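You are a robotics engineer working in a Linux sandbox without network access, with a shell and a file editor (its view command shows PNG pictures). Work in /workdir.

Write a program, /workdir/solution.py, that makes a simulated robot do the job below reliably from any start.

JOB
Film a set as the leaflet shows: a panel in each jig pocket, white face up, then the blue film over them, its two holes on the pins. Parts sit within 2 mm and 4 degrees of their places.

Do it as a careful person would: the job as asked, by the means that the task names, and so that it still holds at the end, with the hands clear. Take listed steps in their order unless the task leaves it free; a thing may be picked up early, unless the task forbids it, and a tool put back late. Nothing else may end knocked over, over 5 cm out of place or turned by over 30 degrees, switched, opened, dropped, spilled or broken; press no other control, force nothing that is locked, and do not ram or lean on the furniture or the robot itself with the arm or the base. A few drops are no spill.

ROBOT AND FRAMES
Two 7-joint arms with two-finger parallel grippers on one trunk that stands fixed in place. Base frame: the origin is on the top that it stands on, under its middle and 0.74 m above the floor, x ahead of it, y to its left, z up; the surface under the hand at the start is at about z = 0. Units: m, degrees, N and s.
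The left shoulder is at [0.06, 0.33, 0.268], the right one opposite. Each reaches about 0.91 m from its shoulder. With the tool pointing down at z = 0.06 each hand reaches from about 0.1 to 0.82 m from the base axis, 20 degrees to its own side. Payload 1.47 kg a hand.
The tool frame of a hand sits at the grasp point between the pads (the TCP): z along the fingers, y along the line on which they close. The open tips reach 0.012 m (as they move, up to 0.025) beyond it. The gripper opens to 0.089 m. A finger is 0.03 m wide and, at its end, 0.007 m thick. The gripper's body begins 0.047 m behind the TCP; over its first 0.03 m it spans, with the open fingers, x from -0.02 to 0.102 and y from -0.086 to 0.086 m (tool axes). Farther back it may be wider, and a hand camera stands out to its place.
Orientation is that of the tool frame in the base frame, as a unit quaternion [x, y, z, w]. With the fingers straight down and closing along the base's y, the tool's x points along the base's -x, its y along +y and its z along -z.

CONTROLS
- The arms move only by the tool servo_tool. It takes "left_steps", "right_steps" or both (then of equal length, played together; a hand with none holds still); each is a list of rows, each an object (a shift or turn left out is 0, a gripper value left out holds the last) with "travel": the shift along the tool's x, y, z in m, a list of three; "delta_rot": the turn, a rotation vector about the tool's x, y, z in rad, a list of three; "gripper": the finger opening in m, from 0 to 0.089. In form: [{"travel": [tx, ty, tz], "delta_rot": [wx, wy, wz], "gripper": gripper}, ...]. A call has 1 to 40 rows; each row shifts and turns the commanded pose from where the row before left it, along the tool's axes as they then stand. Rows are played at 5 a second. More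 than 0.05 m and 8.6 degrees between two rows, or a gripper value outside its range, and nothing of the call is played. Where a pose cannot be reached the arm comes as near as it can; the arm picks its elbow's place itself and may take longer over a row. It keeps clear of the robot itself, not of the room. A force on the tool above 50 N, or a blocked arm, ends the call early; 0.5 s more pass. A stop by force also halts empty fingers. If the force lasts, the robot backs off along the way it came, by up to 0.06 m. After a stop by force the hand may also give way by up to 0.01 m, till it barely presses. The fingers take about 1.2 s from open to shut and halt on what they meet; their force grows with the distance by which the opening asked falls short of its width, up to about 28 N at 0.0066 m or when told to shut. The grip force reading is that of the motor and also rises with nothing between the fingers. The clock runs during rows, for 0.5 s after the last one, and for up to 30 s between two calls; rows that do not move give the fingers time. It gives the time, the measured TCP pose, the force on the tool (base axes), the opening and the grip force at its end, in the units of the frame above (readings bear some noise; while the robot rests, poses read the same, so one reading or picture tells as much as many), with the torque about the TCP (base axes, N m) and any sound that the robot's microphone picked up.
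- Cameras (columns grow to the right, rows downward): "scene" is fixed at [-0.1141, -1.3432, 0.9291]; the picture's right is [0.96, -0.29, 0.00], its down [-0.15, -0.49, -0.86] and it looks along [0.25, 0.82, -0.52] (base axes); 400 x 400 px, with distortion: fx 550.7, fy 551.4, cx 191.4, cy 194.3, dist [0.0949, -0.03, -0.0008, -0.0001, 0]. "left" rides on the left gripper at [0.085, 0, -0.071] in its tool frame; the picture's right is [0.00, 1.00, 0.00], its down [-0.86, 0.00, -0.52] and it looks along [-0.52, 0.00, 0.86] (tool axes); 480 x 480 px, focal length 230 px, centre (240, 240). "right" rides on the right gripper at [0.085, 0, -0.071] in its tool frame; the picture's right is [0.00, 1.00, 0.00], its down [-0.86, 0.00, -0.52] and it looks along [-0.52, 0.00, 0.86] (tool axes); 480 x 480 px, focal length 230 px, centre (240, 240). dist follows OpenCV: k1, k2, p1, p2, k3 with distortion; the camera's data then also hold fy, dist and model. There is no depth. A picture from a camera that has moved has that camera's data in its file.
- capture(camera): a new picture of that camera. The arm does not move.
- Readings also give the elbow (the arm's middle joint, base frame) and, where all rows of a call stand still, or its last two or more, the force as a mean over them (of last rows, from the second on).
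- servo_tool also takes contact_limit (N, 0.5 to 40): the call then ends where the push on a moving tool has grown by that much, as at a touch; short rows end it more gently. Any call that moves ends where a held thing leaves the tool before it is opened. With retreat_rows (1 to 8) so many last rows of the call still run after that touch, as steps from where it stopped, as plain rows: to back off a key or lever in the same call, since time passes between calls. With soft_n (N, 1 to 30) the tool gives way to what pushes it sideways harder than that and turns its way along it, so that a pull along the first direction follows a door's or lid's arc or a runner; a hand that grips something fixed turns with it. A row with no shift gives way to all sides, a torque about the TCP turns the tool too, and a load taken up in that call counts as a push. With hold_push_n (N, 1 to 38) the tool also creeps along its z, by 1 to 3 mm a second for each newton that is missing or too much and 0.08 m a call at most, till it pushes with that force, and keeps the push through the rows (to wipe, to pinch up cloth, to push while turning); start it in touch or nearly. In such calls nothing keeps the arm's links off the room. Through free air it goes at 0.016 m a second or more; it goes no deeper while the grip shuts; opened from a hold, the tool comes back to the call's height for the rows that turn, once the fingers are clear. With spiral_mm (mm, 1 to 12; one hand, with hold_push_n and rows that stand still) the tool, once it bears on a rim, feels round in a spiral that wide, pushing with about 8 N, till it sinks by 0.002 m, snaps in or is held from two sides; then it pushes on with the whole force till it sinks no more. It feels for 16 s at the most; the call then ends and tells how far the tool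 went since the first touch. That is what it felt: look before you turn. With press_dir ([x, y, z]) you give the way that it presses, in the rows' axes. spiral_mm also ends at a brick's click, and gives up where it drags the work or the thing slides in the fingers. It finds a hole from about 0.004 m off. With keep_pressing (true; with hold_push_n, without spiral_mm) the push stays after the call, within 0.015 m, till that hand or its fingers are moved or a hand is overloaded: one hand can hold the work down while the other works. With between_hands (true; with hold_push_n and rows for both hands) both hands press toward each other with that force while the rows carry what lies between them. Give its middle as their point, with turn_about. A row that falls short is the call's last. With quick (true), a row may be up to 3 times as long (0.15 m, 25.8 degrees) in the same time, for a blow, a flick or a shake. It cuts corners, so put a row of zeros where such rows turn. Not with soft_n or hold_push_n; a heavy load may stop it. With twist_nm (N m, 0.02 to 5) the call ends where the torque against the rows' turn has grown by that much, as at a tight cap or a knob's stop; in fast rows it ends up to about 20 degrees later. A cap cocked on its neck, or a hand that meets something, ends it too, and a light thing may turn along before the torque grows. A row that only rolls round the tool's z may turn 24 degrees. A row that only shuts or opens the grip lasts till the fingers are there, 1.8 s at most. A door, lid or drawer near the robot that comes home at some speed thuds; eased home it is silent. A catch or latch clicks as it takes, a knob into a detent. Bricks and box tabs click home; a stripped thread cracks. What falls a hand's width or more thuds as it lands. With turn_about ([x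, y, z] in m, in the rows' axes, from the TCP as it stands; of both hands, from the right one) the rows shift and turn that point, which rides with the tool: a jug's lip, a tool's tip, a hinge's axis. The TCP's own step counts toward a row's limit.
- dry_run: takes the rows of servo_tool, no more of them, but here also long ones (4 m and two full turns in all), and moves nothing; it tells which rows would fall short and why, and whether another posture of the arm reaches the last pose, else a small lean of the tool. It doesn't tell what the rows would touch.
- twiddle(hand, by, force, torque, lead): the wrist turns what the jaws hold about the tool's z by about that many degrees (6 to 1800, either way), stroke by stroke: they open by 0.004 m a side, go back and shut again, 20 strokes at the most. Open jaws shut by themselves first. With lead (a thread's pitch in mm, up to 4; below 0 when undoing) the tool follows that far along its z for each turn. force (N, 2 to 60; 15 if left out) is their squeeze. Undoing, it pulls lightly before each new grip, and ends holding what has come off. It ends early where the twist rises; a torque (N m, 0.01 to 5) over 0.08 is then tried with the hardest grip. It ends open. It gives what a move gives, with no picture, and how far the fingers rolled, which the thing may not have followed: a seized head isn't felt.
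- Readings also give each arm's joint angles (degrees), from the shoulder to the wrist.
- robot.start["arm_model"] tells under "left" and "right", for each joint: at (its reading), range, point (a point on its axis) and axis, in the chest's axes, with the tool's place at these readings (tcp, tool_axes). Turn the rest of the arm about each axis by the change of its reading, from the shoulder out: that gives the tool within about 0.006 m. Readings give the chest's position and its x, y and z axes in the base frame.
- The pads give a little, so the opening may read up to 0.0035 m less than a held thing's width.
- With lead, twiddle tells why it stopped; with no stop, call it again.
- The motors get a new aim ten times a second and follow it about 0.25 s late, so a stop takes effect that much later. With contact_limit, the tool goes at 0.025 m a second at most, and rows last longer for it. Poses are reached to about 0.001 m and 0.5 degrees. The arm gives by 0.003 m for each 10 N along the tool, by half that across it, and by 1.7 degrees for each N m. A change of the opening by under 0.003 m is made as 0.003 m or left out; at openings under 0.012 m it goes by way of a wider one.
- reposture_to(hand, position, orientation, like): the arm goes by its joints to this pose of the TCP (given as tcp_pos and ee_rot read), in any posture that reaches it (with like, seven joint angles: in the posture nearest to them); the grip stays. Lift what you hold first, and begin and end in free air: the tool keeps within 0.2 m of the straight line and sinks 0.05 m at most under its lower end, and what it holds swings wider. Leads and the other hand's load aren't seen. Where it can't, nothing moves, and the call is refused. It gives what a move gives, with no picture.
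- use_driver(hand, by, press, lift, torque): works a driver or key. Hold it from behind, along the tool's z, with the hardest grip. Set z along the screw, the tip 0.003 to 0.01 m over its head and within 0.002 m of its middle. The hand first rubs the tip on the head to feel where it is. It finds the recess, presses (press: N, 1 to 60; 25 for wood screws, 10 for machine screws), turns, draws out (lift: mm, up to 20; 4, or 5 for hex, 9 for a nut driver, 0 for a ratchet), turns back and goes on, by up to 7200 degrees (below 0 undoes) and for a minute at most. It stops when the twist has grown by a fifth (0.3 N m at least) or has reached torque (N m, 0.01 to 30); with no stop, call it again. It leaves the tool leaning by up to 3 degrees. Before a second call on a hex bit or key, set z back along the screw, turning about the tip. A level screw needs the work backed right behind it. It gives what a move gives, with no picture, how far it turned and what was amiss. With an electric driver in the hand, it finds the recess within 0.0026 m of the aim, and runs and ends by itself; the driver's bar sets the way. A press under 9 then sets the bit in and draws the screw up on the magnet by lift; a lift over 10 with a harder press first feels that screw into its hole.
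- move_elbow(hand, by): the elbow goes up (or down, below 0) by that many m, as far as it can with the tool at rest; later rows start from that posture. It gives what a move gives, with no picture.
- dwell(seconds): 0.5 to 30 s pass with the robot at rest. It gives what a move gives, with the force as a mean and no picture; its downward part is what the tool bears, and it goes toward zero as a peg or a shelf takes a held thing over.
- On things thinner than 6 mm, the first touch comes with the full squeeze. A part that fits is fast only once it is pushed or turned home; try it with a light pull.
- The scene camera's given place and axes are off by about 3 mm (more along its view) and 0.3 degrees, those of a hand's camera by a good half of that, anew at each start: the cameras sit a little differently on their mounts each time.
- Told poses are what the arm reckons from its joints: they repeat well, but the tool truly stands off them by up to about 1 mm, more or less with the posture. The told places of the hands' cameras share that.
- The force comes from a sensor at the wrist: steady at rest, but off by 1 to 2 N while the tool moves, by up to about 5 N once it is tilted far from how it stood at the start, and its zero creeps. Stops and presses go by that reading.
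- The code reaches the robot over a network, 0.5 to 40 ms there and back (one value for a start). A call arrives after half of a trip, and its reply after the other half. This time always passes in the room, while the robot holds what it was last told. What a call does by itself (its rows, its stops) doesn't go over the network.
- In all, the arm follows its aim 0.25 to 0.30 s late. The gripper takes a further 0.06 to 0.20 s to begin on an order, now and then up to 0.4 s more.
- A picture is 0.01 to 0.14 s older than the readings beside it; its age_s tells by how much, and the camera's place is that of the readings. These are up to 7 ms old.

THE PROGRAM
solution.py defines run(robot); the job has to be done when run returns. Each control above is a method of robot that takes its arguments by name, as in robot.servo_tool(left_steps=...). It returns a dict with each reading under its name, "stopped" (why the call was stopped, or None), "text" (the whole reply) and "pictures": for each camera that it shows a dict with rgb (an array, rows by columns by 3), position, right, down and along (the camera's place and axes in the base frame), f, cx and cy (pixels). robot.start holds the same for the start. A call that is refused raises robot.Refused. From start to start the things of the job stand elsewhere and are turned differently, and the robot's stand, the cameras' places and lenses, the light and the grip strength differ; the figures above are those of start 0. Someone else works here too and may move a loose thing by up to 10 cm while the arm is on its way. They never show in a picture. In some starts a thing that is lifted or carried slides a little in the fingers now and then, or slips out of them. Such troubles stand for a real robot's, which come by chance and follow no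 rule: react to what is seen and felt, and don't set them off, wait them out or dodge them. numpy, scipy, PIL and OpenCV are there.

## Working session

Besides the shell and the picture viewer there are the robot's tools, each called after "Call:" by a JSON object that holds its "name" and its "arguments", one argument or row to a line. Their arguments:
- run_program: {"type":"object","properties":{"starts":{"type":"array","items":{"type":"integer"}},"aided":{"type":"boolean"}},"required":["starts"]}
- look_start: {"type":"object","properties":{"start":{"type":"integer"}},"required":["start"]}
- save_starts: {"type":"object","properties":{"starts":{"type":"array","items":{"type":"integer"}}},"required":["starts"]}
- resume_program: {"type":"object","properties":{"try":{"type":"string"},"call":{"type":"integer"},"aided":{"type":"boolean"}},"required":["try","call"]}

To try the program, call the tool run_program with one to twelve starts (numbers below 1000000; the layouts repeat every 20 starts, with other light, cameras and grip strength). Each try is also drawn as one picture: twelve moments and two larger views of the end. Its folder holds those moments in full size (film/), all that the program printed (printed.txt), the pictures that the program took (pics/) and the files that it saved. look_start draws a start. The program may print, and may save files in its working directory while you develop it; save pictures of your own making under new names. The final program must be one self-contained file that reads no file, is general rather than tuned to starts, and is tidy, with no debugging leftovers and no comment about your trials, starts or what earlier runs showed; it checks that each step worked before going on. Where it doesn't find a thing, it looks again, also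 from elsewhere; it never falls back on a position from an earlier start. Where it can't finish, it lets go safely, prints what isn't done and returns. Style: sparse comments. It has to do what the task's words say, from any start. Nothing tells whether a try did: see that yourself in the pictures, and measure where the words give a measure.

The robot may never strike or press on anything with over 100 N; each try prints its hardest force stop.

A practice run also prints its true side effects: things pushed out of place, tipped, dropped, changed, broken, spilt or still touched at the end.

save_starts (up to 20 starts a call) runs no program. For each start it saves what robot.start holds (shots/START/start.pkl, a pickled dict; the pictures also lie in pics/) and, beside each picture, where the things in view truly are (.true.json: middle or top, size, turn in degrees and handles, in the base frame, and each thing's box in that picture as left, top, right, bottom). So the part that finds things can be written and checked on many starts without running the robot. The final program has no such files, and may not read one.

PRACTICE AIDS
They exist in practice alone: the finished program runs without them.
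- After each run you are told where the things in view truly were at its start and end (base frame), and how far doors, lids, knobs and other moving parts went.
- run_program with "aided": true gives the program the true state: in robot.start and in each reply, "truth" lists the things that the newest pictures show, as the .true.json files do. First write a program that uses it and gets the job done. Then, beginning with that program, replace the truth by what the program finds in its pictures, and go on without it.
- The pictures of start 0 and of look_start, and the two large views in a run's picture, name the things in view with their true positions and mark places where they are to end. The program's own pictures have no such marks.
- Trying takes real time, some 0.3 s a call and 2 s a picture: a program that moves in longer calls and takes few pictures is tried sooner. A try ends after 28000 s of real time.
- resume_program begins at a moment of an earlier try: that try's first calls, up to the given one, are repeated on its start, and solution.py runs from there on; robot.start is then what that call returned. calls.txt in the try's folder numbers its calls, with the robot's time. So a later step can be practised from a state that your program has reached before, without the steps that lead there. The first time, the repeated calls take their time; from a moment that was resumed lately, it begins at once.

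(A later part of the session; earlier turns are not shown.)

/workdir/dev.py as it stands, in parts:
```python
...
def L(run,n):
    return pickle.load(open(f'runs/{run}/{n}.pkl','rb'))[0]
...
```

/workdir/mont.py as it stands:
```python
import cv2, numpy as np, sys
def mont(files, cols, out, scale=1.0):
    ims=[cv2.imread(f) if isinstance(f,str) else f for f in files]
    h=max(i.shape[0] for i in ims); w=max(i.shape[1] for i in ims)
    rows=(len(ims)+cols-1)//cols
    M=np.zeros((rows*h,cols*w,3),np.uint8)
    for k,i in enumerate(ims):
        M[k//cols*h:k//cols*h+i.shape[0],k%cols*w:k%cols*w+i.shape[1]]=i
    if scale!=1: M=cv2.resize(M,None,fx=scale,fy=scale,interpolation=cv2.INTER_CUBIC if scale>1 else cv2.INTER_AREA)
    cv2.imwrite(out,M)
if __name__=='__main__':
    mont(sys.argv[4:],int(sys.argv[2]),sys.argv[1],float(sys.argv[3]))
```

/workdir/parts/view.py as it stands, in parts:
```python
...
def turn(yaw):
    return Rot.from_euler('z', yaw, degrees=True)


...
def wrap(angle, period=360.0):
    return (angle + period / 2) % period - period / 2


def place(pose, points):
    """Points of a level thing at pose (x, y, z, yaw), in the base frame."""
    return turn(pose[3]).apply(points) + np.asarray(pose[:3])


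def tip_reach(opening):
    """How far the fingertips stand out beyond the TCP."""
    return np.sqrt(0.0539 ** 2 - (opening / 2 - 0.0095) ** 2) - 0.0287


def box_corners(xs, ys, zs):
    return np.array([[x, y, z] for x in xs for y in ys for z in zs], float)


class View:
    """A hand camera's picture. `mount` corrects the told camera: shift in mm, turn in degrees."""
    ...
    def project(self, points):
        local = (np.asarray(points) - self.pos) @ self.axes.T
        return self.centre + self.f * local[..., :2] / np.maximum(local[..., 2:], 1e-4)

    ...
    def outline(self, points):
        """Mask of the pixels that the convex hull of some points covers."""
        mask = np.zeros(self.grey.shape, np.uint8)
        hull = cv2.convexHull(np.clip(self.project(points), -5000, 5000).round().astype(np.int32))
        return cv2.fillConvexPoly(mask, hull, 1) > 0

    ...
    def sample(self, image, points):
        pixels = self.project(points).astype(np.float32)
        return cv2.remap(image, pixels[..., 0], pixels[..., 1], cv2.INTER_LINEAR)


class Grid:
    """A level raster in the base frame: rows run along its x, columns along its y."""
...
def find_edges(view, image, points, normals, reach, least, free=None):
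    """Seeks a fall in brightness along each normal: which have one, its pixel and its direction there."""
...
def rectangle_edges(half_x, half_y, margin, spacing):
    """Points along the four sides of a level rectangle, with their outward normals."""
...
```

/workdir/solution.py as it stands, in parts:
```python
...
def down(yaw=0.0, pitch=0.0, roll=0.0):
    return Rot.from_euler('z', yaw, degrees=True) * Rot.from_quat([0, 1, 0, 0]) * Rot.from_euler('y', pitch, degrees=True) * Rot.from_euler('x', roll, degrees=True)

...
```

```bash
cd /workdir; cat > parts/jig.py <<'E'


# The jig: x runs away from the robot, z from the table. Each pocket is two lipped blocks.
POCKETS = np.array([[x, y, 0.015] for x in (0.056, 0.0, -0.056) for y in (0.0465, -0.0465)])
PLATE_TOP, FLOOR, LIP = 0.006, 0.012, 0.0144
BLOCK = (0.0225, 0.014)
PANEL = np.array([0.019, 0.0385, 0.003])  # half width, half length, thickness


def jig_edges():
    points, normals, tops = [], [], []
    for pocket in POCKETS:
        for side in (-1, 1):
            p, n = rectangle_edges(*BLOCK, 0.004, 0.004)
            points.append(p + [pocket[0], pocket[1] + side * 2 * BLOCK[1], 0])
            normals.append(n)
            tops.append(np.where(n[:, 1] == -side, FLOOR, LIP))
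    return np.concatenate(points), np.concatenate(normals), np.concatenate(tops)


def match(grid, image, seen, template):
    """Best score of a template of signed weights over a raster, and where its middle then lies."""
    total = np.zeros(image.shape, np.float32)
    usable = np.ones(image.shape, bool)
    for sign in (1, -1):
        part = (sign * template > 0).astype(np.float32)
        count = cv2.filter2D(seen, -1, part, borderType=cv2.BORDER_CONSTANT)
        total += sign * cv2.filter2D(image * seen, -1, part, borderType=cv2.BORDER_CONSTANT) / np.maximum(count, 1)
        usable &= count > 0.5 * part.sum()
    total[~usable] = -1
    row, col = np.unravel_index(total.argmax(), total.shape)
    return total[row, col], grid.at(row, col)


def mosaic(views, grid, channel):
    """Mean of a channel of some views on a raster, and where any of them sees it."""
    weights = [(view.sample(view.free, grid.points) > 0.99).astype(np.float32) for view in views]
    total = sum(view.sample(channel(view), grid.points) * w for view, w in zip(views, weights))
    return total / np.maximum(sum(weights), 1), np.minimum(sum(weights), 1)


def spot_jig(view):
    """Rough pose of the jig from the pattern of its pale blocks, with the score of that pattern."""
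    best = (-1, None)
    u, v = np.meshgrid(np.arange(-44, 45) * 0.002, np.arange(-48, 49) * 0.002, indexing='ij')
    off_u, off_v = (np.abs(wrap(u, 0.056)), np.abs(np.abs(np.abs(v) - 0.0465) - 0.028))
    template = np.where((off_u < 0.020) & (off_v < 0.012), 1.0, np.where((off_u > 0.025) | (off_v > 0.016), -1.0, 0))
    for yaw in sorted(range(-24, 25, 4), key=abs):
        grid = Grid((0.32, -0.03, FLOOR, yaw), (0.3, 0.45), 0.002)
        image, seen = mosaic([view], grid, lambda view: np.log(np.clip(view.grey, 45, 190)))
        score, middle = match(grid, image, seen, template)
        if score > best[0]:
            best = (score, np.array([middle[0], middle[1], 0.0, yaw]))
    return best


def fit_jig(view, pose, reaches=(0.003, 0.002), hidden=None):
    """The jig's pose as this view has it, or None."""
    points, normals, tops = jig_edges()
    free = view.free if hidden is None else view.free * ~hidden
    pose = np.array(pose, float)
    for reach in reaches:
        outward = turn(pose[3]).apply(normals)
        facing = ((view.pos - place(pose, points)) * outward).sum(axis=1) > 0
        points[:, 2] = np.where(facing, PLATE_TOP, tops)
        good, pixels, across = find_edges(view, view.grey, place(pose, points), outward, reach, 18, free)
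        if min((good & (normals[:, axis] != 0)).sum() for axis in (0, 1)) < 15:
            return None
        fit = least_squares(lambda q: ((view.project(place(q, points[good])) - pixels[good]) * across[good]).sum(axis=1),
                            pose, loss='cauchy', f_scale=0.4, x_scale=[0.001, 0.001, 0.001, 1])
        pose = fit.x
    return pose if np.median(np.abs(fit.fun)) < 0.6 and abs(pose[2]) < 0.008 else None


def spot_panels(view, middle, half):
    """Poses of the white panel faces in a patch of the table."""
    grid = Grid((middle[0], middle[1], POCKETS[0, 2], 0), half, 0.001)
    image, seen = mosaic([view], grid, lambda view: view.grey)
    found = []
    for level in (0.62, 0.8, 0.9):
        white = ((image > level * np.percentile(image[seen > 0], 99)) & (seen > 0)).astype(np.uint8)
        white = cv2.morphologyEx(white, cv2.MORPH_OPEN, np.ones((5, 5), np.uint8))
        for contour in cv2.findContours(white, cv2.RETR_EXTERNAL, cv2.CHAIN_APPROX_SIMPLE)[0]:
            (col, row), (width, length), angle = cv2.minAreaRect(contour)
            if width > length:
                width, length, angle = length, width, angle + 90
            if 30 < width < 45 and 64 < length < 86 and cv2.contourArea(contour) > 0.85 * width * length:
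                pose = np.append(grid.at(row, col), wrap(90 - angle, 180))
                if all(np.linalg.norm(pose[:2] - other[:2]) > 0.02 for other in found):
                    found.append(pose)
    return found


def fit_panel(view, pose, reaches=(0.004, 0.002), firm=0.1, least=25):
    """Pose of a panel's top face, or None; `firm` weighs the height given, per mm."""
    points, normals = rectangle_edges(PANEL[0], PANEL[1], 0.005, 0.002)
    given, pose = pose[2], np.array(pose, float)
    for reach in reaches:
        good, pixels, across = find_edges(view, view.grey, place(pose, points), turn(pose[3]).apply(normals), reach, least)
        if good.sum() < 25:
            return None
        fit = least_squares(lambda q: np.append(((view.project(place(q, points[good])) - pixels[good]) * across[good]).sum(axis=1),
                                                (q[2] - given) * 1000 * firm),
                            pose, loss='soft_l1', f_scale=0.5, x_scale=[0.001, 0.001, 0.001, 1])
        pose = fit.x
    return pose if np.median(np.abs(fit.fun)) < 0.8 else None
E
cat > parts/motion.py <<'E'


SHOULDER = {'left': np.array([0.06, 0.33]), 'right': np.array([0.06, -0.33])}
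OPEN = 0.089


class Arms:
    """Moves the hands in the base frame, keeping track of the pose that each was last told."""

    def __init__(self, robot):
        self.robot, self.state = robot, robot.start
        self.aim = {hand: self.pose(hand) for hand in SHOULDER}

    def pose(self, hand):
        return np.array(self.state[hand + '_tcp_pos']), Rot.from_quat(self.state[hand + '_ee_rot'])

    def force(self, hand):
        return np.array(self.state[hand + '_force'])

    def opening(self, hand):
        return self.state[hand + '_gripper_width']

    def look(self, hand):
        return View(self.robot.capture(camera=hand)['pictures'][hand], self.opening(hand))

    def rows(self, hand, path):
        rows, (position, rot) = [], self.aim[hand]
        for next_position, next_rot in path:
            rows.append({'travel': rot.inv().apply(next_position - position).tolist(),
                         'delta_rot': (rot.inv() * next_rot).as_rotvec().tolist()})
            position, rot = next_position, next_rot
        return rows

    def play(self, paths, **options):
        """Follows a list of close poses for one hand or both. False if a call was stopped."""
        for first in range(0, len(next(iter(paths.values()))), 40):
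            parts = {hand: path[first:first + 40] for hand, path in paths.items()}
            self.state = self.robot.servo_tool(**{hand + '_steps': self.rows(hand, part) for hand, part in parts.items()}, **options)
            for hand, part in parts.items():
                self.update_aim(hand, *part[-1])
            if self.state['stopped']:
                return False
        return True

    def update_aim(self, hand, position, rot):
        now, now_rot = self.pose(hand)
        loaded = np.linalg.norm(self.force(hand)) > 2.5
        if self.state['stopped'] or (np.linalg.norm(now - position) > 0.004 and not loaded):
            self.aim[hand] = now, now_rot
        else:
            gain = 0.0 if loaded else 0.5
            self.aim[hand] = position + gain * (now - position), rot * Rot.from_rotvec(gain * (rot.inv() * now_rot).as_rotvec())

    def line(self, goals, step=0.04, **options):
        """Moves one hand or both straight to (position, orientation)."""
        spans = {hand: (np.asarray(position) - self.aim[hand][0], (self.aim[hand][1].inv() * rot).as_rotvec())
                 for hand, (position, rot) in goals.items()}
        count = int(max(max(np.linalg.norm(shift) / step, np.linalg.norm(spin) / 0.13) for shift, spin in spans.values())) + 1
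        return self.play({hand: [(self.aim[hand][0] + shift * t, self.aim[hand][1] * Rot.from_rotvec(spin * t))
                                 for t in np.arange(1, count + 1) / count]
                          for hand, (shift, spin) in spans.items()}, **options)

    def go(self, hand, position, rot, step=0.04, **options):
        return self.line({hand: (position, rot)}, step, **options)

    def settle(self, hand, position, rot, within=(0.0004, 0.0004, 0.0004), tries=8):
        """Repeats a move until the joints, which go in small jumps, leave the tool close to the pose."""
        for _ in range(tries):
            self.go(hand, position, rot)
            now, now_rot = self.pose(hand)
            if (np.abs(now - position) <= within).all() and (now_rot.inv() * rot).magnitude() < np.radians(0.3):
                break

    def grip(self, openings):
        self.state = self.robot.servo_tool(**{hand + '_steps': [{'gripper': width}, {}] for hand, width in openings.items()})
E
cat > parts/rec.py <<'E'


import pickle
_look = Arms.look
_count = [0]
def _rec(self, hand):
    import sys
    pic = self.robot.capture(camera=hand)['pictures'][hand]
    name = f'v{_count[0]:03d}_{hand}_{sys._getframe(1).f_code.co_name}'
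    _count[0] += 1
    pickle.dump((pic, self.opening(hand)), open(name + '.pkl', 'wb'))
    print('  [view]', name)
    return View(pic, self.opening(hand))
Arms.look = _rec
np.set_printoptions(suppress=True, precision=2, linewidth=200)
def mm(p): return None if p is None else np.array(p) * ([1000, 1000, 1000, 1][:len(p)])
E
cat parts/{view,jig,motion,rec}.py - > solution.py <<'E'

def run(robot):
    a = Arms(robot); h = 'left'
    a.go('right', [0.3, -0.3, 0.3], down())
    a.go(h, [0.32, 0.0, 0.3], down())
    v = a.look(h); sc, jig = spot_jig(v); print(sc, mm(jig))
    a.go(h, [0.36, 0.0, 0.2], down(0, 45)); a.look(h)
    a.go(h, [jig[0] + 0.01, jig[1], 0.12], down())
    jig = fit_jig(a.look(h), jig, (0.005, 0.003, 0.002)); print('jig', mm(jig))
    a.go(h, [jig[0], 0.25, 0.15], down())
    panels = spot_panels(a.look(h), (jig[0], 0.25), (0.2, 0.2)); print([mm(p) for p in panels])
    panels.sort(key=lambda p: p[0])
    tests = [(2.0, 0, 0), (1.5, 1.0, 0), (2.5, 0, 1.0), (2.0, -1.5, 0), (4.0, 0, -1.5), (2.0, 2.0, 2.0)]
    for pocket, p, (bite, dx, dy) in zip(POCKETS, panels, tests):
        print('=====', bite, dx, dy)
        a.grip({h: 0.085})
        a.go(h, [p[0], p[1], 0.06], down(p[3]))
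        p = fit_panel(a.look(h), p); print('panel', mm(p))
        a.go(h, [p[0], p[1], 0.04], down(p[3]))
        p = fit_panel(a.look(h), p); print('panel', mm(p))
        z = 0.015 - bite / 1000 + tip_reach(0.076)
        a.settle(h, np.array([p[0], p[1], z]), down(p[3]), (0.001, 0.001, 0.0002))
        print('at', mm(a.pose(h)[0]), z)
        a.grip({h: 0.074}); print('grip', a.opening(h), a.state[h + '_gripper_force'], a.force(h), mm(a.pose(h)[0]), a.state['stopped'])
        z = a.pose(h)[0][2]
        a.go(h, [p[0], p[1], 0.06], down(p[3]), step=0.01); print('up', a.opening(h), a.state[h + '_gripper_force'], a.force(h), a.state['stopped'])
        goal = place(jig, pocket)
        a.go(h, [goal[0], goal[1], 0.06], down(jig[3]))
        a.go(h, [goal[0], goal[1], z + 0.008], down(jig[3]), step=0.01)
        v = a.look(h); t = a.pose(h)[0]
        guess = np.array([t[0], t[1], t[2] - z + 0.015, jig[3]])
        j = fit_jig(v, jig, hidden=v.outline(place(guess, box_corners((-.023, .023), (-.042, .042), (-.004, 0)))))
        guess[2] += j[2]
        held = fit_panel(v, guess, firm=3, least=15); print('jig', mm(j), 'held', mm(held), 'guess', mm(guess))
        if held is None: held = guess
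        target = t + (place(j, pocket) - held[:3]) * [1, 1, 0] + [dx / 1000, dy / 1000, 0]; target[2] = z + 0.004
        rot = down(jig[3] + j[3] - held[3])
        a.settle(h, target, rot, (0.0003, 0.0003, 0.0006)); print('settled', mm(a.pose(h)[0] - target), a.force(h))
        a.go(h, target - [0, 0, 0.006], rot, step=0.0004, contact_limit=2.0)
        print('down', mm(a.pose(h)[0] - target), 'rel z', (a.pose(h)[0][2] - z) * 1000, a.force(h), a.state['stopped'])
        a.look(h)
        a.grip({h: 0.083})
        a.go(h, [target[0] + 0.03, target[1], 0.06], rot)
        a.grip({h: 0.089})
        v = a.look(h); j = fit_jig(v, jig)
        q = fit_panel(v, np.append(place(j, pocket), j[3]), firm=3, least=15)
        print('RESULT', None if q is None else mm(q - np.append(place(j, pocket), j[3])))
    a.go(h, [jig[0] + 0.01, jig[1], 0.12], down()); a.look(h)
E
```

```text
(no output)
```

Call:
{"name": "run_program", "arguments": {
  "starts": [6]
}}

```text
start 6: the program ran to its end; ended at 160 s after 179 calls; force stops 0; side effects: none; picture: runs/006_start6/film.png
truly, at the start (base frame, m): framed light panel middle [0.411, 0.292, 0.014], turned -91.0 degrees; framed light panel middle [0.417, 0.199, 0.014], turned -90.0 degrees; framed light panel middle [0.347, 0.299, 0.014], turned -87.0 degrees; framed light panel middle [0.357, 0.198, 0.014], turned -92.0 degrees; framed light panel middle [0.274, 0.298, 0.014], turned -91.0 degrees; framed light panel middle [0.282, 0.197, 0.014], turned -90.0 degrees; blue tabbed film middle [0.522, -0.535, 0.013], turned -73.0 degrees; filming leaflet middle [0.584, -0.137, 0.133], turned -89.0 degrees
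truly, at the end (base frame, m): framed light panel middle [0.417, 0.198, 0.014], turned -91.0 degrees; framed light panel middle [0.359, 0.202, 0.014], turned -91.0 degrees; blue tabbed film middle [0.522, -0.535, 0.013], turned -73.0 degrees; filming leaflet middle [0.584, -0.137, 0.133], turned -89.0 degrees
 row 4 (left hand): the force on the tool changed by as much as was asked; the commanded pose now lies on the row's line, as far along as the tool got
  [view] v017_left_run
  [view] v018_left_run
RESULT [-2.59  0.03  8.88 -0.02]
===== 2.0 -1.5 0
  [view] v019_left_run
panel [360.52 199.92  16.52  -2.08]
  [view] v020_left_run
panel [355.67 198.15  20.94  -1.99]
at [355.4 198.1  30.1] 0.030048879767705795
grip 0.0736 0.2 [ 0.7 -0.1  0.7] [355.9 198.   29.8] stopped in row 2 (left hand): the held thing left the tool; the commanded pose is now the measured one
up 0.0736 0.0 [-0.1  0.   0.1] None
  [view] v021_left_run
jig [354.28 -18.22   1.98   0.13] held None guess [354.3  -63.7   24.38   0.06]
settled [0.01 0.22 0.2 ] [ 0.3  0.1 -0.2]
down [ 0.21 -0.38 -1.4 ] rel z 2.5999999999999983 [0.  0.2 0.6] stopped in row 6 (left hand): the force on the tool changed by as much as was asked; the commanded pose now lies on the row's line, as far along as the tool got
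  [view] v022_left_run
  [view] v023_left_run
RESULT [-2.69  0.06  8.79 -0.06]
===== 4.0 0 -1.5
  [view] v024_left_run
panel [413.51 294.96  16.36  -0.77]
  [view] v025_left_run
panel [413.62 294.74  16.62  -0.77]
at [413.7 295.2  28.2] 0.028048879767705794
grip 0.0736 0.2 [ 0.4 -0.3  0.2] [413.7 295.2  28.2] None
up 0.0736 0.0 [-0.4  0.2 -0.3] None
  [view] v026_left_run
jig [353.58 -17.9    1.81  -0.09] held None guess [297.4   28.8   24.21   0.06]
settled [0.54 0.01 0.9 ] [0. 2. 5.]
down [0.74 0.31 1.3 ] rel z 5.3000000000000025 [0.1 0.  0. ] stopped in row 4 (left hand): the force on the tool changed by as much as was asked; the commanded pose now lies on the row's line, as far along as the tool got
  [view] v027_left_run
  [view] v028_left_run
RESULT [-2.49 -0.24  8.49  0.04]
===== 2.0 2.0 2.0
  [view] v029_left_run
panel [420.25 202.07  16.32  -0.67]
  [view] v030_left_run
panel [420.73 201.13  16.38  -0.58]
at [420.6 201.3  29.9] 0.030048879767705795
grip 0.0736 0.4 [ 0.5 -0.4  0.1] [420.6 201.3  29.5] None
up 0.0736 0.2 [ 0.2 -0.3 -0.5] None
  [view] v031_left_run
jig [353.79 -18.48   2.07   0.18] held None guess [298.2  -64.3   24.77   0.06]
settled [ 0.56 -0.14 -0.2 ] [ 0.2 -0.5  0.2]
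down [ 0.36 -0.04 -1.1 ] rel z 2.9 [ 0.2 -0.6  0.6] stopped in row 7 (left hand): the force on the tool changed by as much as was asked; the commanded pose now lies on the row's line, as far along as the tool got
  [view] v032_left_run
  [view] v033_left_run
RESULT [-2.23  0.3   8.31 -0.13]
  [view] v034_left_run
```

```bash
cd /workdir; cut -c1-170 runs/006_start6/printed.txt
```

```text
  [view] v000_left_run
0.6928458 [356. -18.   0.   0.]
  [view] v001_left_run
  [view] v002_left_run
jig [354.13 -17.6    1.69   0.06]
  [view] v003_left_run
[array([422.13, 201.5 ,  15.  ,   0.  ]), array([415.6 , 295.99,  15.  ,  -0.9 ]), array([361.68, 200.23,  15.  ,  -2.2 ]), array([351.29, 301.93,  15.  ,   3.01]), array
===== 2.0 0 0
  [view] v004_left_run
panel [276.05 300.43  17.02   0.52]
  [view] v005_left_run
panel [272.78 302.2   20.32  -0.2 ]
at [272.6 302.4  30.2] 0.030048879767705795
grip 0.0739 0.0 [-0.2 -0.4  0.1] [272.9 302.5  30.5] None
up 0.0739 0.1 [-0.1 -0.1  0.1] None
  [view] v006_left_run
jig [353.68 -17.65   1.75   0.07] held None guess [410.3   28.8   23.95   0.06]
settled [ 0.07 -0.21  0.  ] [ 0.1 -0.3  0.3]
down [ 0.07 -0.01 -1.9 ] rel z 2.099999999999998 [ 0.2 -0.2  1. ] stopped in row 6 (left hand): the force on the tool changed by as much as was asked; the commanded pose 
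  [view] v007_left_run
  [view] v008_left_run
RESULT [-2.71 -0.01  8.87 -0.15]
===== 1.5 1.0 0
  [view] v009_left_run
panel [284.12 199.07  16.83  -0.46]
  [view] v010_left_run
panel [280.22 197.17  20.39  -0.15]
at [280.1 197.3  30.4] 0.030548879767705796
grip 0.0742 0.3 [ 0.1 -0.4  0.6] [280.2 197.5  30.5] stopped in row 2 (left hand): the held thing left the tool; the commanded pose is now the measured one
up 0.0742 0.0 [ 0.1 -0.5  0. ] None
  [view] v011_left_run
jig [354.04 -18.3    1.87   0.05] held None guess [410.6  -64.6   25.27   0.06]
settled [ 0.22 -0.15  0.1 ] [ 0.2 -0.4  0.2]
down [ 0.52 -0.15 -2.1 ] rel z 1.899999999999999 [0.2 0.  0.5] stopped in row 6 (left hand): the force on the tool changed by as much as was asked; the commanded pose now
  [view] v012_left_run
  [view] v013_left_run
RESULT [-2.56  0.01  8.86  0.12]
===== 2.5 0 1.0
  [view] v014_left_run
panel [350.49 301.26  16.16   3.2 ]
  [view] v015_left_run
panel [349.84 301.02  16.77   2.97]
at [350.1 301.   29.4] 0.029548879767705795
grip 0.0759 0.5 [ 0.2 -0.3  0. ] [349.6 300.8  29.4] stopped in row 2 (left hand): the held thing left the tool; the commanded pose is now the measured one
up 0.0733 0.0 [ 0.1 -0.4  0. ] None
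  [view] v016_left_run
jig [354.04 -17.72   1.73  -0.02] held None guess [353.8   28.6   24.43   0.06]
settled [-0.26  0.42 -0.1 ] [-0.2  0.1  0.2]
down [-0.26  0.12 -0.9 ] rel z 3.100000000000002 [-0.1 -0.4  0.6] stopped in row 4 (left hand): the force on the tool changed by as much as was asked; the commanded pose 
  [view] v017_left_run
  [view] v018_left_run
RESULT [-2.59  0.03  8.88 -0.02]
===== 2.0 -1.5 0
  [view] v019_left_run
panel [360.52 199.92  16.52  -2.08]
  [view] v020_left_run
panel [355.67 198.15  20.94  -1.99]
at [355.4 198.1  30.1] 0.030048879767705795
grip 0.0736 0.2 [ 0.7 -0.1  0.7] [355.9 198.   29.8] stopped in row 2 (left hand): the held thing left the tool; the commanded pose is now the measured one
up 0.0736 0.0 [-0.1  0.   0.1] None
  [view] v021_left_run
jig [354.28 -18.22   1.98   0.13] held None guess [354.3  -63.7   24.38   0.06]
settled [0.01 0.22 0.2 ] [ 0.3  0.1 -0.2]
down [ 0.21 -0.38 -1.4 ] rel z 2.5999999999999983 [0.  0.2 0.6] stopped in row 6 (left hand): the force on the tool changed by as much as was asked; the commanded pose no
  [view] v022_left_run
  [view] v023_left_run
RESULT [-2.69  0.06  8.79 -0.06]
===== 4.0 0 -1.5
  [view] v024_left_run
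panel [413.51 294.96  16.36  -0.77]
  [view] v025_left_run
panel [413.62 294.74  16.62  -0.77]
at [413.7 295.2  28.2] 0.028048879767705794
grip 0.0736 0.2 [ 0.4 -0.3  0.2] [413.7 295.2  28.2] None
up 0.0736 0.0 [-0.4  0.2 -0.3] None
  [view] v026_left_run
jig [353.58 -17.9    1.81  -0.09] held None guess [297.4   28.8   24.21   0.06]
settled [0.54 0.01 0.9 ] [0. 2. 5.]
down [0.74 0.31 1.3 ] rel z 5.3000000000000025 [0.1 0.  0. ] stopped in row 4 (left hand): the force on the tool changed by as much as was asked; the commanded pose now l
  [view] v027_left_run
  [view] v028_left_run
RESULT [-2.49 -0.24  8.49  0.04]
===== 2.0 2.0 2.0
  [view] v029_left_run
panel [420.25 202.07  16.32  -0.67]
  [view] v030_left_run
panel [420.73 201.13  16.38  -0.58]
at [420.6 201.3  29.9] 0.030048879767705795
grip 0.0736 0.4 [ 0.5 -0.4  0.1] [420.6 201.3  29.5] None
up 0.0736 0.2 [ 0.2 -0.3 -0.5] None
  [view] v031_left_run
jig [353.79 -18.48   2.07   0.18] held None guess [298.2  -64.3   24.77   0.06]
settled [ 0.56 -0.14 -0.2 ] [ 0.2 -0.5  0.2]
down [ 0.36 -0.04 -1.1 ] rel z 2.9 [ 0.2 -0.6  0.6] stopped in row 7 (left hand): the force on the tool changed by as much as was asked; the commanded pose now lies on th
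  [view] v032_left_run
  [view] v033_left_run
RESULT [-2.23  0.3   8.31 -0.13]
  [view] v034_left_run
```

```bash
cd /workdir; python3 - <<'E'
from dev import *
r='006_start6'
I=lambda n:L(r,f'v{n:03d}_left_run')['rgb'][:,:,::-1]
mont([I(n)[0:440] for n in [1,5,15,25,7,30]],3,'v/a.png',1.35)
E
```

```text
(no output)
```

View /workdir/v/a.png

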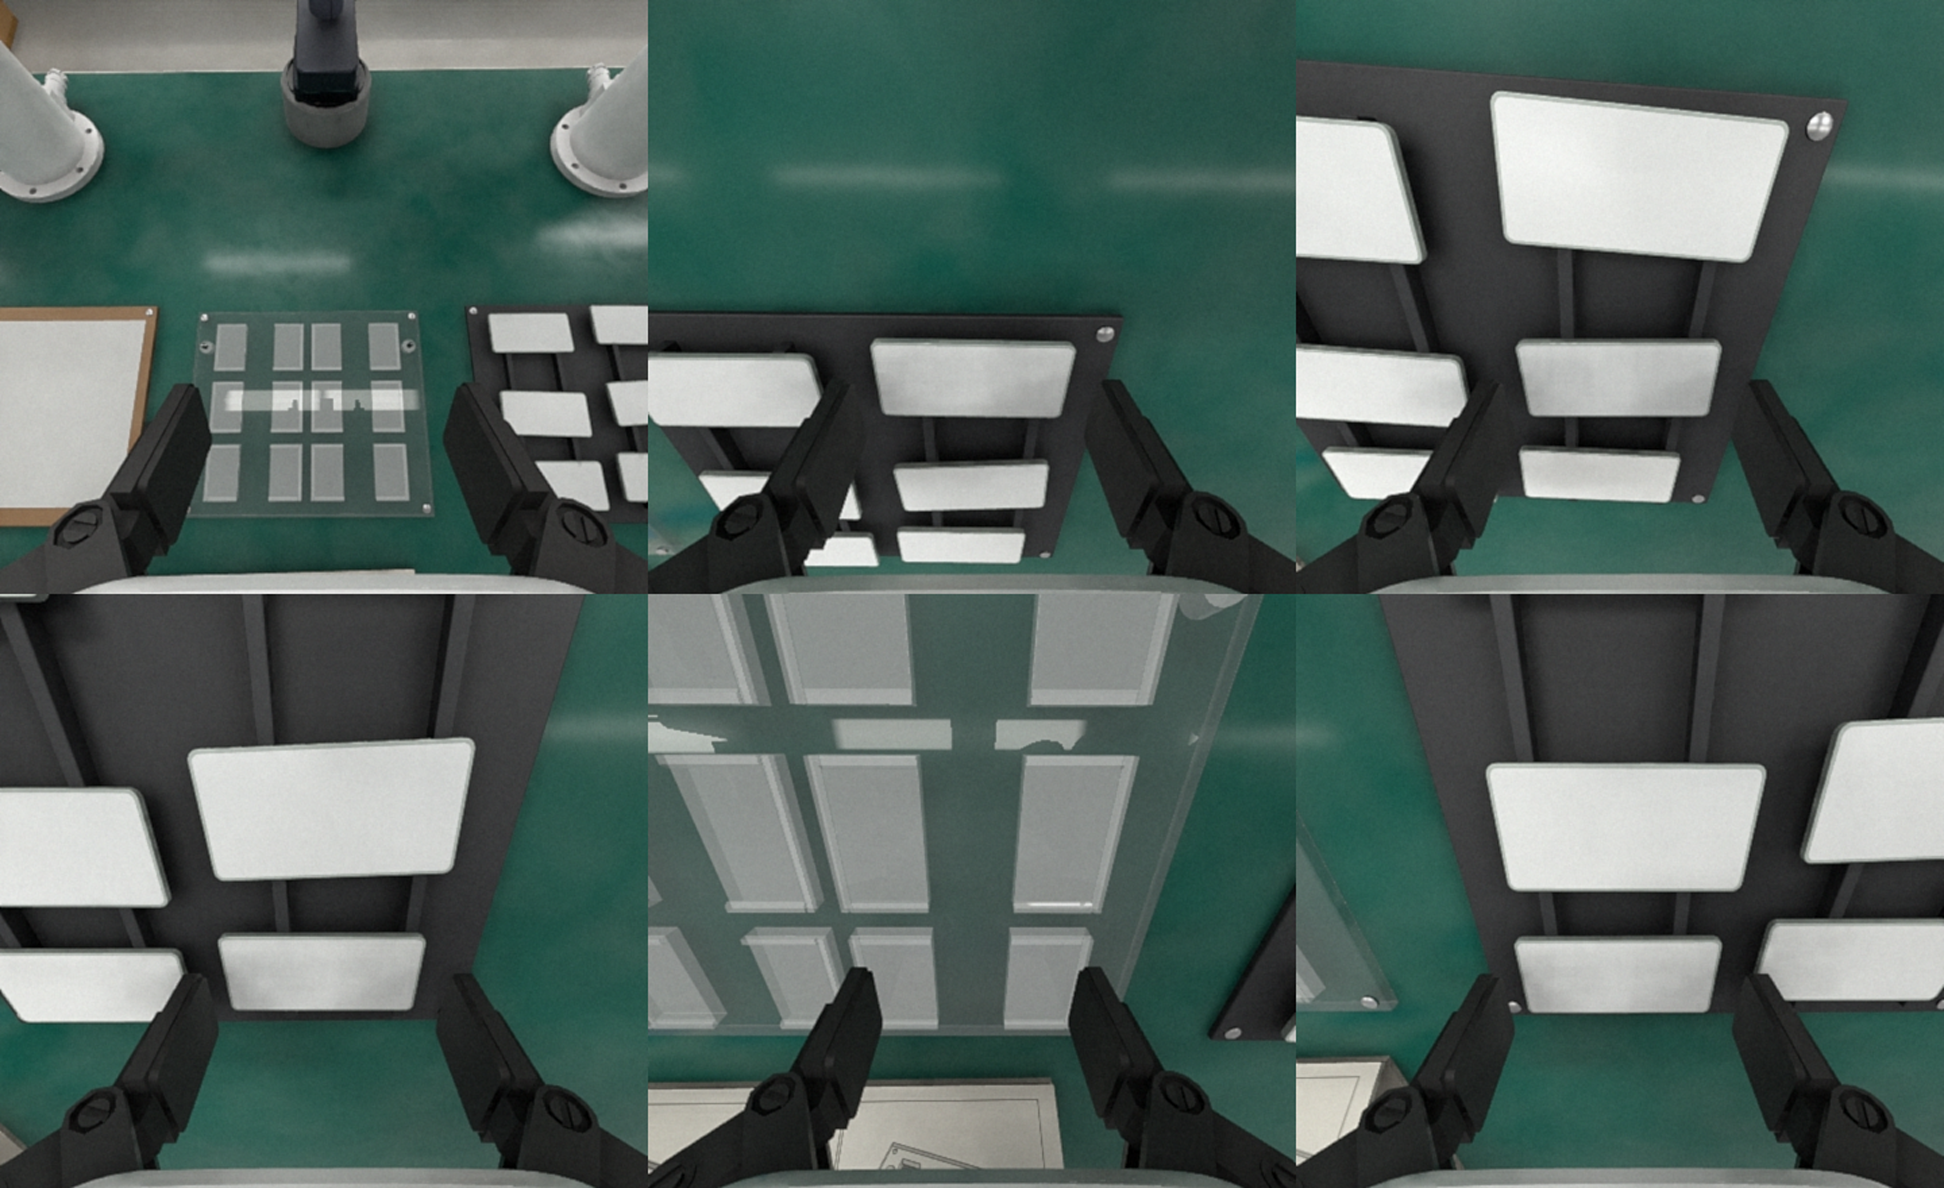

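```bash
cd /workdir; python3 - <<'E'
from dev import *
g=lambda i:np.clip((i/255.)**.55*300,0,255).astype(np.uint8)
r='003_start6'
ims=[g(L(r,n)['rgb'][260:390,60:190,::-1]) for n in ['leaf1','film1']]+[g(L('004_start6','w40')['rgb'][250:380,130:260,::-1]),g(L('004_start6','w0')['rgb'][250:380,170:300,::-1])]
mont(ims,2,'v/a.png',6)
E
cat parts/{view,jig,motion,rec}.py - > solution.py <<'E'

def run(robot):
    a = Arms(robot); h = 'left'
    a.go('right', [0.3, -0.3, 0.3], down())
    P = [(0.282, 0.197, 0), (0.274, 0.298, -1), (0.357, 0.198, -2), (0.347, 0.299, 3), (0.417, 0.199, 0), (0.411, 0.292, -1)]
    for (x, y, yaw), bite in zip(P, (1.5, 2.2, 3.0, 4.0, 5.0, 6.5)):
        print('=====', bite)
        R = down(yaw)
        a.go(h, [x, y, 0.06], R)
        a.grip({h: 0.036})
        a.settle(h, np.array([x, y, 0.043]), R, (0.001, 0.001, 0.001))
        a.go(h, [x, y, 0.035], R, step=0.0004, contact_limit=2.0)
        top = a.pose(h)[0][2] - tip_reach(a.opening(h)); print('top', top, a.force(h), a.pose(h)[1].as_quat())
        a.go(h, [x, y, 0.045], R)
        a.grip({h: 0.085})
        z = top - bite / 1000 + tip_reach(0.076)
        a.settle(h, np.array([x, y, z]), R, (0.0007, 0.0007, 0.0002))
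        print('at', mm(a.pose(h)[0]), z)
        for w in (0.076, 0.073, 0.070, 0.067):
            a.grip({h: w}); print('grip', w, a.opening(h), a.state[h + '_gripper_force'], a.force(h), mm(a.pose(h)[0]), a.state['stopped'])
            if a.state[h + '_gripper_force'] > 8: break
        a.look(h)
        a.go(h, [x, y, z + 0.02], R, step=0.01); print('up', a.opening(h), a.state[h + '_gripper_force'], a.force(h), a.state['stopped'])
        a.look(h)
        a.go(h, [x, y, z + 0.0005], R, step=0.005)
        a.grip({h: 0.085})
        a.go(h, [x, y, 0.06], R)
    a.go(h, [0.2, 0.1, 0.2], down())
E
```

```text
(no output)
```

Call:
{"name": "run_program", "arguments": {
  "starts": [6]
}}

```text
start 6: the program ran to its end; ended at 144 s after 130 calls; force stops 0; side effects: none; picture: runs/007_start6/film.png
truly, at the start (base frame, m): framed light panel middle [0.411, 0.292, 0.014], turned -91.0 degrees; framed light panel middle [0.417, 0.199, 0.014], turned -90.0 degrees; framed light panel middle [0.347, 0.299, 0.014], turned -87.0 degrees; framed light panel middle [0.357, 0.198, 0.014], turned -92.0 degrees; framed light panel middle [0.274, 0.298, 0.014], turned -91.0 degrees; framed light panel middle [0.282, 0.197, 0.014], turned -90.0 degrees; blue tabbed film middle [0.522, -0.535, 0.013], turned -73.0 degrees; filming leaflet middle [0.584, -0.137, 0.133], turned -89.0 degrees
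truly, at the end (base frame, m): framed light panel middle [0.411, 0.291, 0.014], turned -91.0 degrees; framed light panel middle [0.417, 0.198, 0.014], turned -90.0 degrees; framed light panel middle [0.347, 0.298, 0.014], turned -87.0 degrees; framed light panel middle [0.36, 0.191, 0.014], turned -94.0 degrees; framed light panel middle [0.282, 0.211, 0.014], turned -91.0 degrees; blue tabbed film middle [0.522, -0.535, 0.013], turned -73.0 degrees; filming leaflet middle [0.584, -0.137, 0.133], turned -89.0 degrees
674442229319937 [ 0.3 -0.6  0.5] [ 0.  1. -0.  0.]
at [281.8 197.4  30.4] 0.03022332199702573
grip 0.076 0.0766 0.3 [ 0.  -0.4  0.4] [281.9 197.2  30.5] None
grip 0.073 0.0713 0.1 [-0.3 -0.6  0.2] [282.5 197.   33.2] stopped in row 2 (left hand): the held thing left the tool; the commanded pose is now the measured one
grip 0.07 0.07 0.1 [0.2 0.1 0.5] [282.5 197.2  32.8] None
grip 0.067 0.0677 0.1 [ 0.2 -0.4  0.5] [281.7 196.9  32.1] None
  [view] v000_left_run
up 0.0673 0.1 [-0.3 -0.1  0.1] None
  [view] v001_left_run
===== 2.2
top 0.014642887798905196 [-0.1  0.   0.8] [0.01 1.   0.   0.  ]
at [273.6 297.9  29.6] 0.02949176756661099
grip 0.076 0.0759 0.8 [0.5 0.  0.6] [274.  297.7  29.8] None
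grip 0.073 0.0733 0.3 [0.2 0.2 0.6] [274.  297.7  29.9] None
grip 0.07 0.0703 0.9 [0.4 0.6 0.6] [274.1 297.8  30. ] None
grip 0.067 0.068 1.5 [0.3 2.2 1.1] [274.3 298.2  30. ] None
  [view] v002_left_run
up 0.0673 0.1 [ 0.4 -0.3  0.2] None
  [view] v003_left_run
===== 3.0
top 0.014842887798905195 [ 0.2 -0.2  0.7] [ 0.02  1.    0.   -0.  ]
at [356.7 197.6  29.1] 0.02889176756661099
grip 0.076 0.0772 2.8 [ 0.1 -0.3  0.4] [356.7 197.6  29.1] None
grip 0.073 0.0815 0.9 [ 0.2 -0.4  0.2] [356.4 198.3  28.7] stopped in row 2 (left hand): the held thing left the tool; the commanded pose is now the measured one
grip 0.07 0.07 0.1 [ 0.  -0.4  0.3] [356.3 198.3  28.7] None
grip 0.067 0.0677 1.6 [ 0.3 -1.8  1.9] [356.4 197.9  29.1] None
  [view] v004_left_run
up 0.0673 0.1 [ 0.  -0.2  0.1] None
  [view] v005_left_run
===== 4.0
top 0.014842887798905195 [ 0.2 -0.6  0.8] [-0.03  1.   -0.    0.  ]
at [346.9 299.3  27.9] 0.02789176756661099
grip 0.076 0.0769 3.2 [ 0.  -0.5  0.2] [346.9 299.3  27.9] None
grip 0.073 0.0769 15.6 [-0.3 -0.4  0.7] [346.9 299.2  28.1] None
  [view] v006_left_run
up 0.0769 14.9 [-0.1  0.3  0. ] None
  [view] v007_left_run
===== 5.0
top 0.014874442229319936 [ 0.1 -0.5  1.6] [-0.  1.  0.  0.]
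at [417.  198.8  26.7] 0.02692332199702573
grip 0.076 0.0769 2.2 [0.1 0.  0. ] [417.  198.8  26.6] None
grip 0.073 0.0769 15.2 [ 0.  -0.1  0.5] [417.1 198.8  26.8] None
  [view] v008_left_run
up 0.0769 15.3 [ 0.   0.1 -0.3] None
  [view] v009_left_run
===== 6.5
top 0.014898613739865754 [0.2 0.  0.7] [0.01 1.   0.   0.  ]
at [410.7 292.   25.3] 0.02544749350757155
grip 0.076 0.0769 2.3 [ 0.  -0.2  0. ] [410.6 292.1  25.1] None
grip 0.073 0.0769 15.4 [ 0.  -0.3  0.5] [410.6 292.   25.3] None
  [view] v010_left_run
up 0.0769 15.4 [ 0.2  0.  -0.1] None
  [view] v011_left_run
```

```bash
cd /workdir; cut -c1-140 runs/007_start6/printed.txt | grep -v view;  python3 - <<'E'
from dev import *
r='007_start6'
I=lambda n:L(r,f'v{n:03d}_left_run')['rgb'][:,:,::-1]
mont([I(n)[230:400,110:370] for n in range(12)],4,'v/b.png',1.9)
E
```

```text
===== 1.5
top 0.014674442229319937 [ 0.3 -0.6  0.5] [ 0.  1. -0.  0.]
at [281.8 197.4  30.4] 0.03022332199702573
grip 0.076 0.0766 0.3 [ 0.  -0.4  0.4] [281.9 197.2  30.5] None
grip 0.073 0.0713 0.1 [-0.3 -0.6  0.2] [282.5 197.   33.2] stopped in row 2 (left hand): the held thing left the tool; the commanded pose is
grip 0.07 0.07 0.1 [0.2 0.1 0.5] [282.5 197.2  32.8] None
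grip 0.067 0.0677 0.1 [ 0.2 -0.4  0.5] [281.7 196.9  32.1] None
up 0.0673 0.1 [-0.3 -0.1  0.1] None
===== 2.2
top 0.014642887798905196 [-0.1  0.   0.8] [0.01 1.   0.   0.  ]
at [273.6 297.9  29.6] 0.02949176756661099
grip 0.076 0.0759 0.8 [0.5 0.  0.6] [274.  297.7  29.8] None
grip 0.073 0.0733 0.3 [0.2 0.2 0.6] [274.  297.7  29.9] None
grip 0.07 0.0703 0.9 [0.4 0.6 0.6] [274.1 297.8  30. ] None
grip 0.067 0.068 1.5 [0.3 2.2 1.1] [274.3 298.2  30. ] None
up 0.0673 0.1 [ 0.4 -0.3  0.2] None
===== 3.0
top 0.014842887798905195 [ 0.2 -0.2  0.7] [ 0.02  1.    0.   -0.  ]
at [356.7 197.6  29.1] 0.02889176756661099
grip 0.076 0.0772 2.8 [ 0.1 -0.3  0.4] [356.7 197.6  29.1] None
grip 0.073 0.0815 0.9 [ 0.2 -0.4  0.2] [356.4 198.3  28.7] stopped in row 2 (left hand): the held thing left the tool; the commanded pose is
grip 0.07 0.07 0.1 [ 0.  -0.4  0.3] [356.3 198.3  28.7] None
grip 0.067 0.0677 1.6 [ 0.3 -1.8  1.9] [356.4 197.9  29.1] None
up 0.0673 0.1 [ 0.  -0.2  0.1] None
===== 4.0
top 0.014842887798905195 [ 0.2 -0.6  0.8] [-0.03  1.   -0.    0.  ]
at [346.9 299.3  27.9] 0.02789176756661099
grip 0.076 0.0769 3.2 [ 0.  -0.5  0.2] [346.9 299.3  27.9] None
grip 0.073 0.0769 15.6 [-0.3 -0.4  0.7] [346.9 299.2  28.1] None
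up 0.0769 14.9 [-0.1  0.3  0. ] None
===== 5.0
top 0.014874442229319936 [ 0.1 -0.5  1.6] [-0.  1.  0.  0.]
at [417.  198.8  26.7] 0.02692332199702573
grip 0.076 0.0769 2.2 [0.1 0.  0. ] [417.  198.8  26.6] None
grip 0.073 0.0769 15.2 [ 0.  -0.1  0.5] [417.1 198.8  26.8] None
up 0.0769 15.3 [ 0.   0.1 -0.3] None
===== 6.5
top 0.014898613739865754 [0.2 0.  0.7] [0.01 1.   0.   0.  ]
at [410.7 292.   25.3] 0.02544749350757155
grip 0.076 0.0769 2.3 [ 0.  -0.2  0. ] [410.6 292.1  25.1] None
grip 0.073 0.0769 15.4 [ 0.  -0.3  0.5] [410.6 292.   25.3] None
up 0.0769 15.4 [ 0.2  0.  -0.1] None
```

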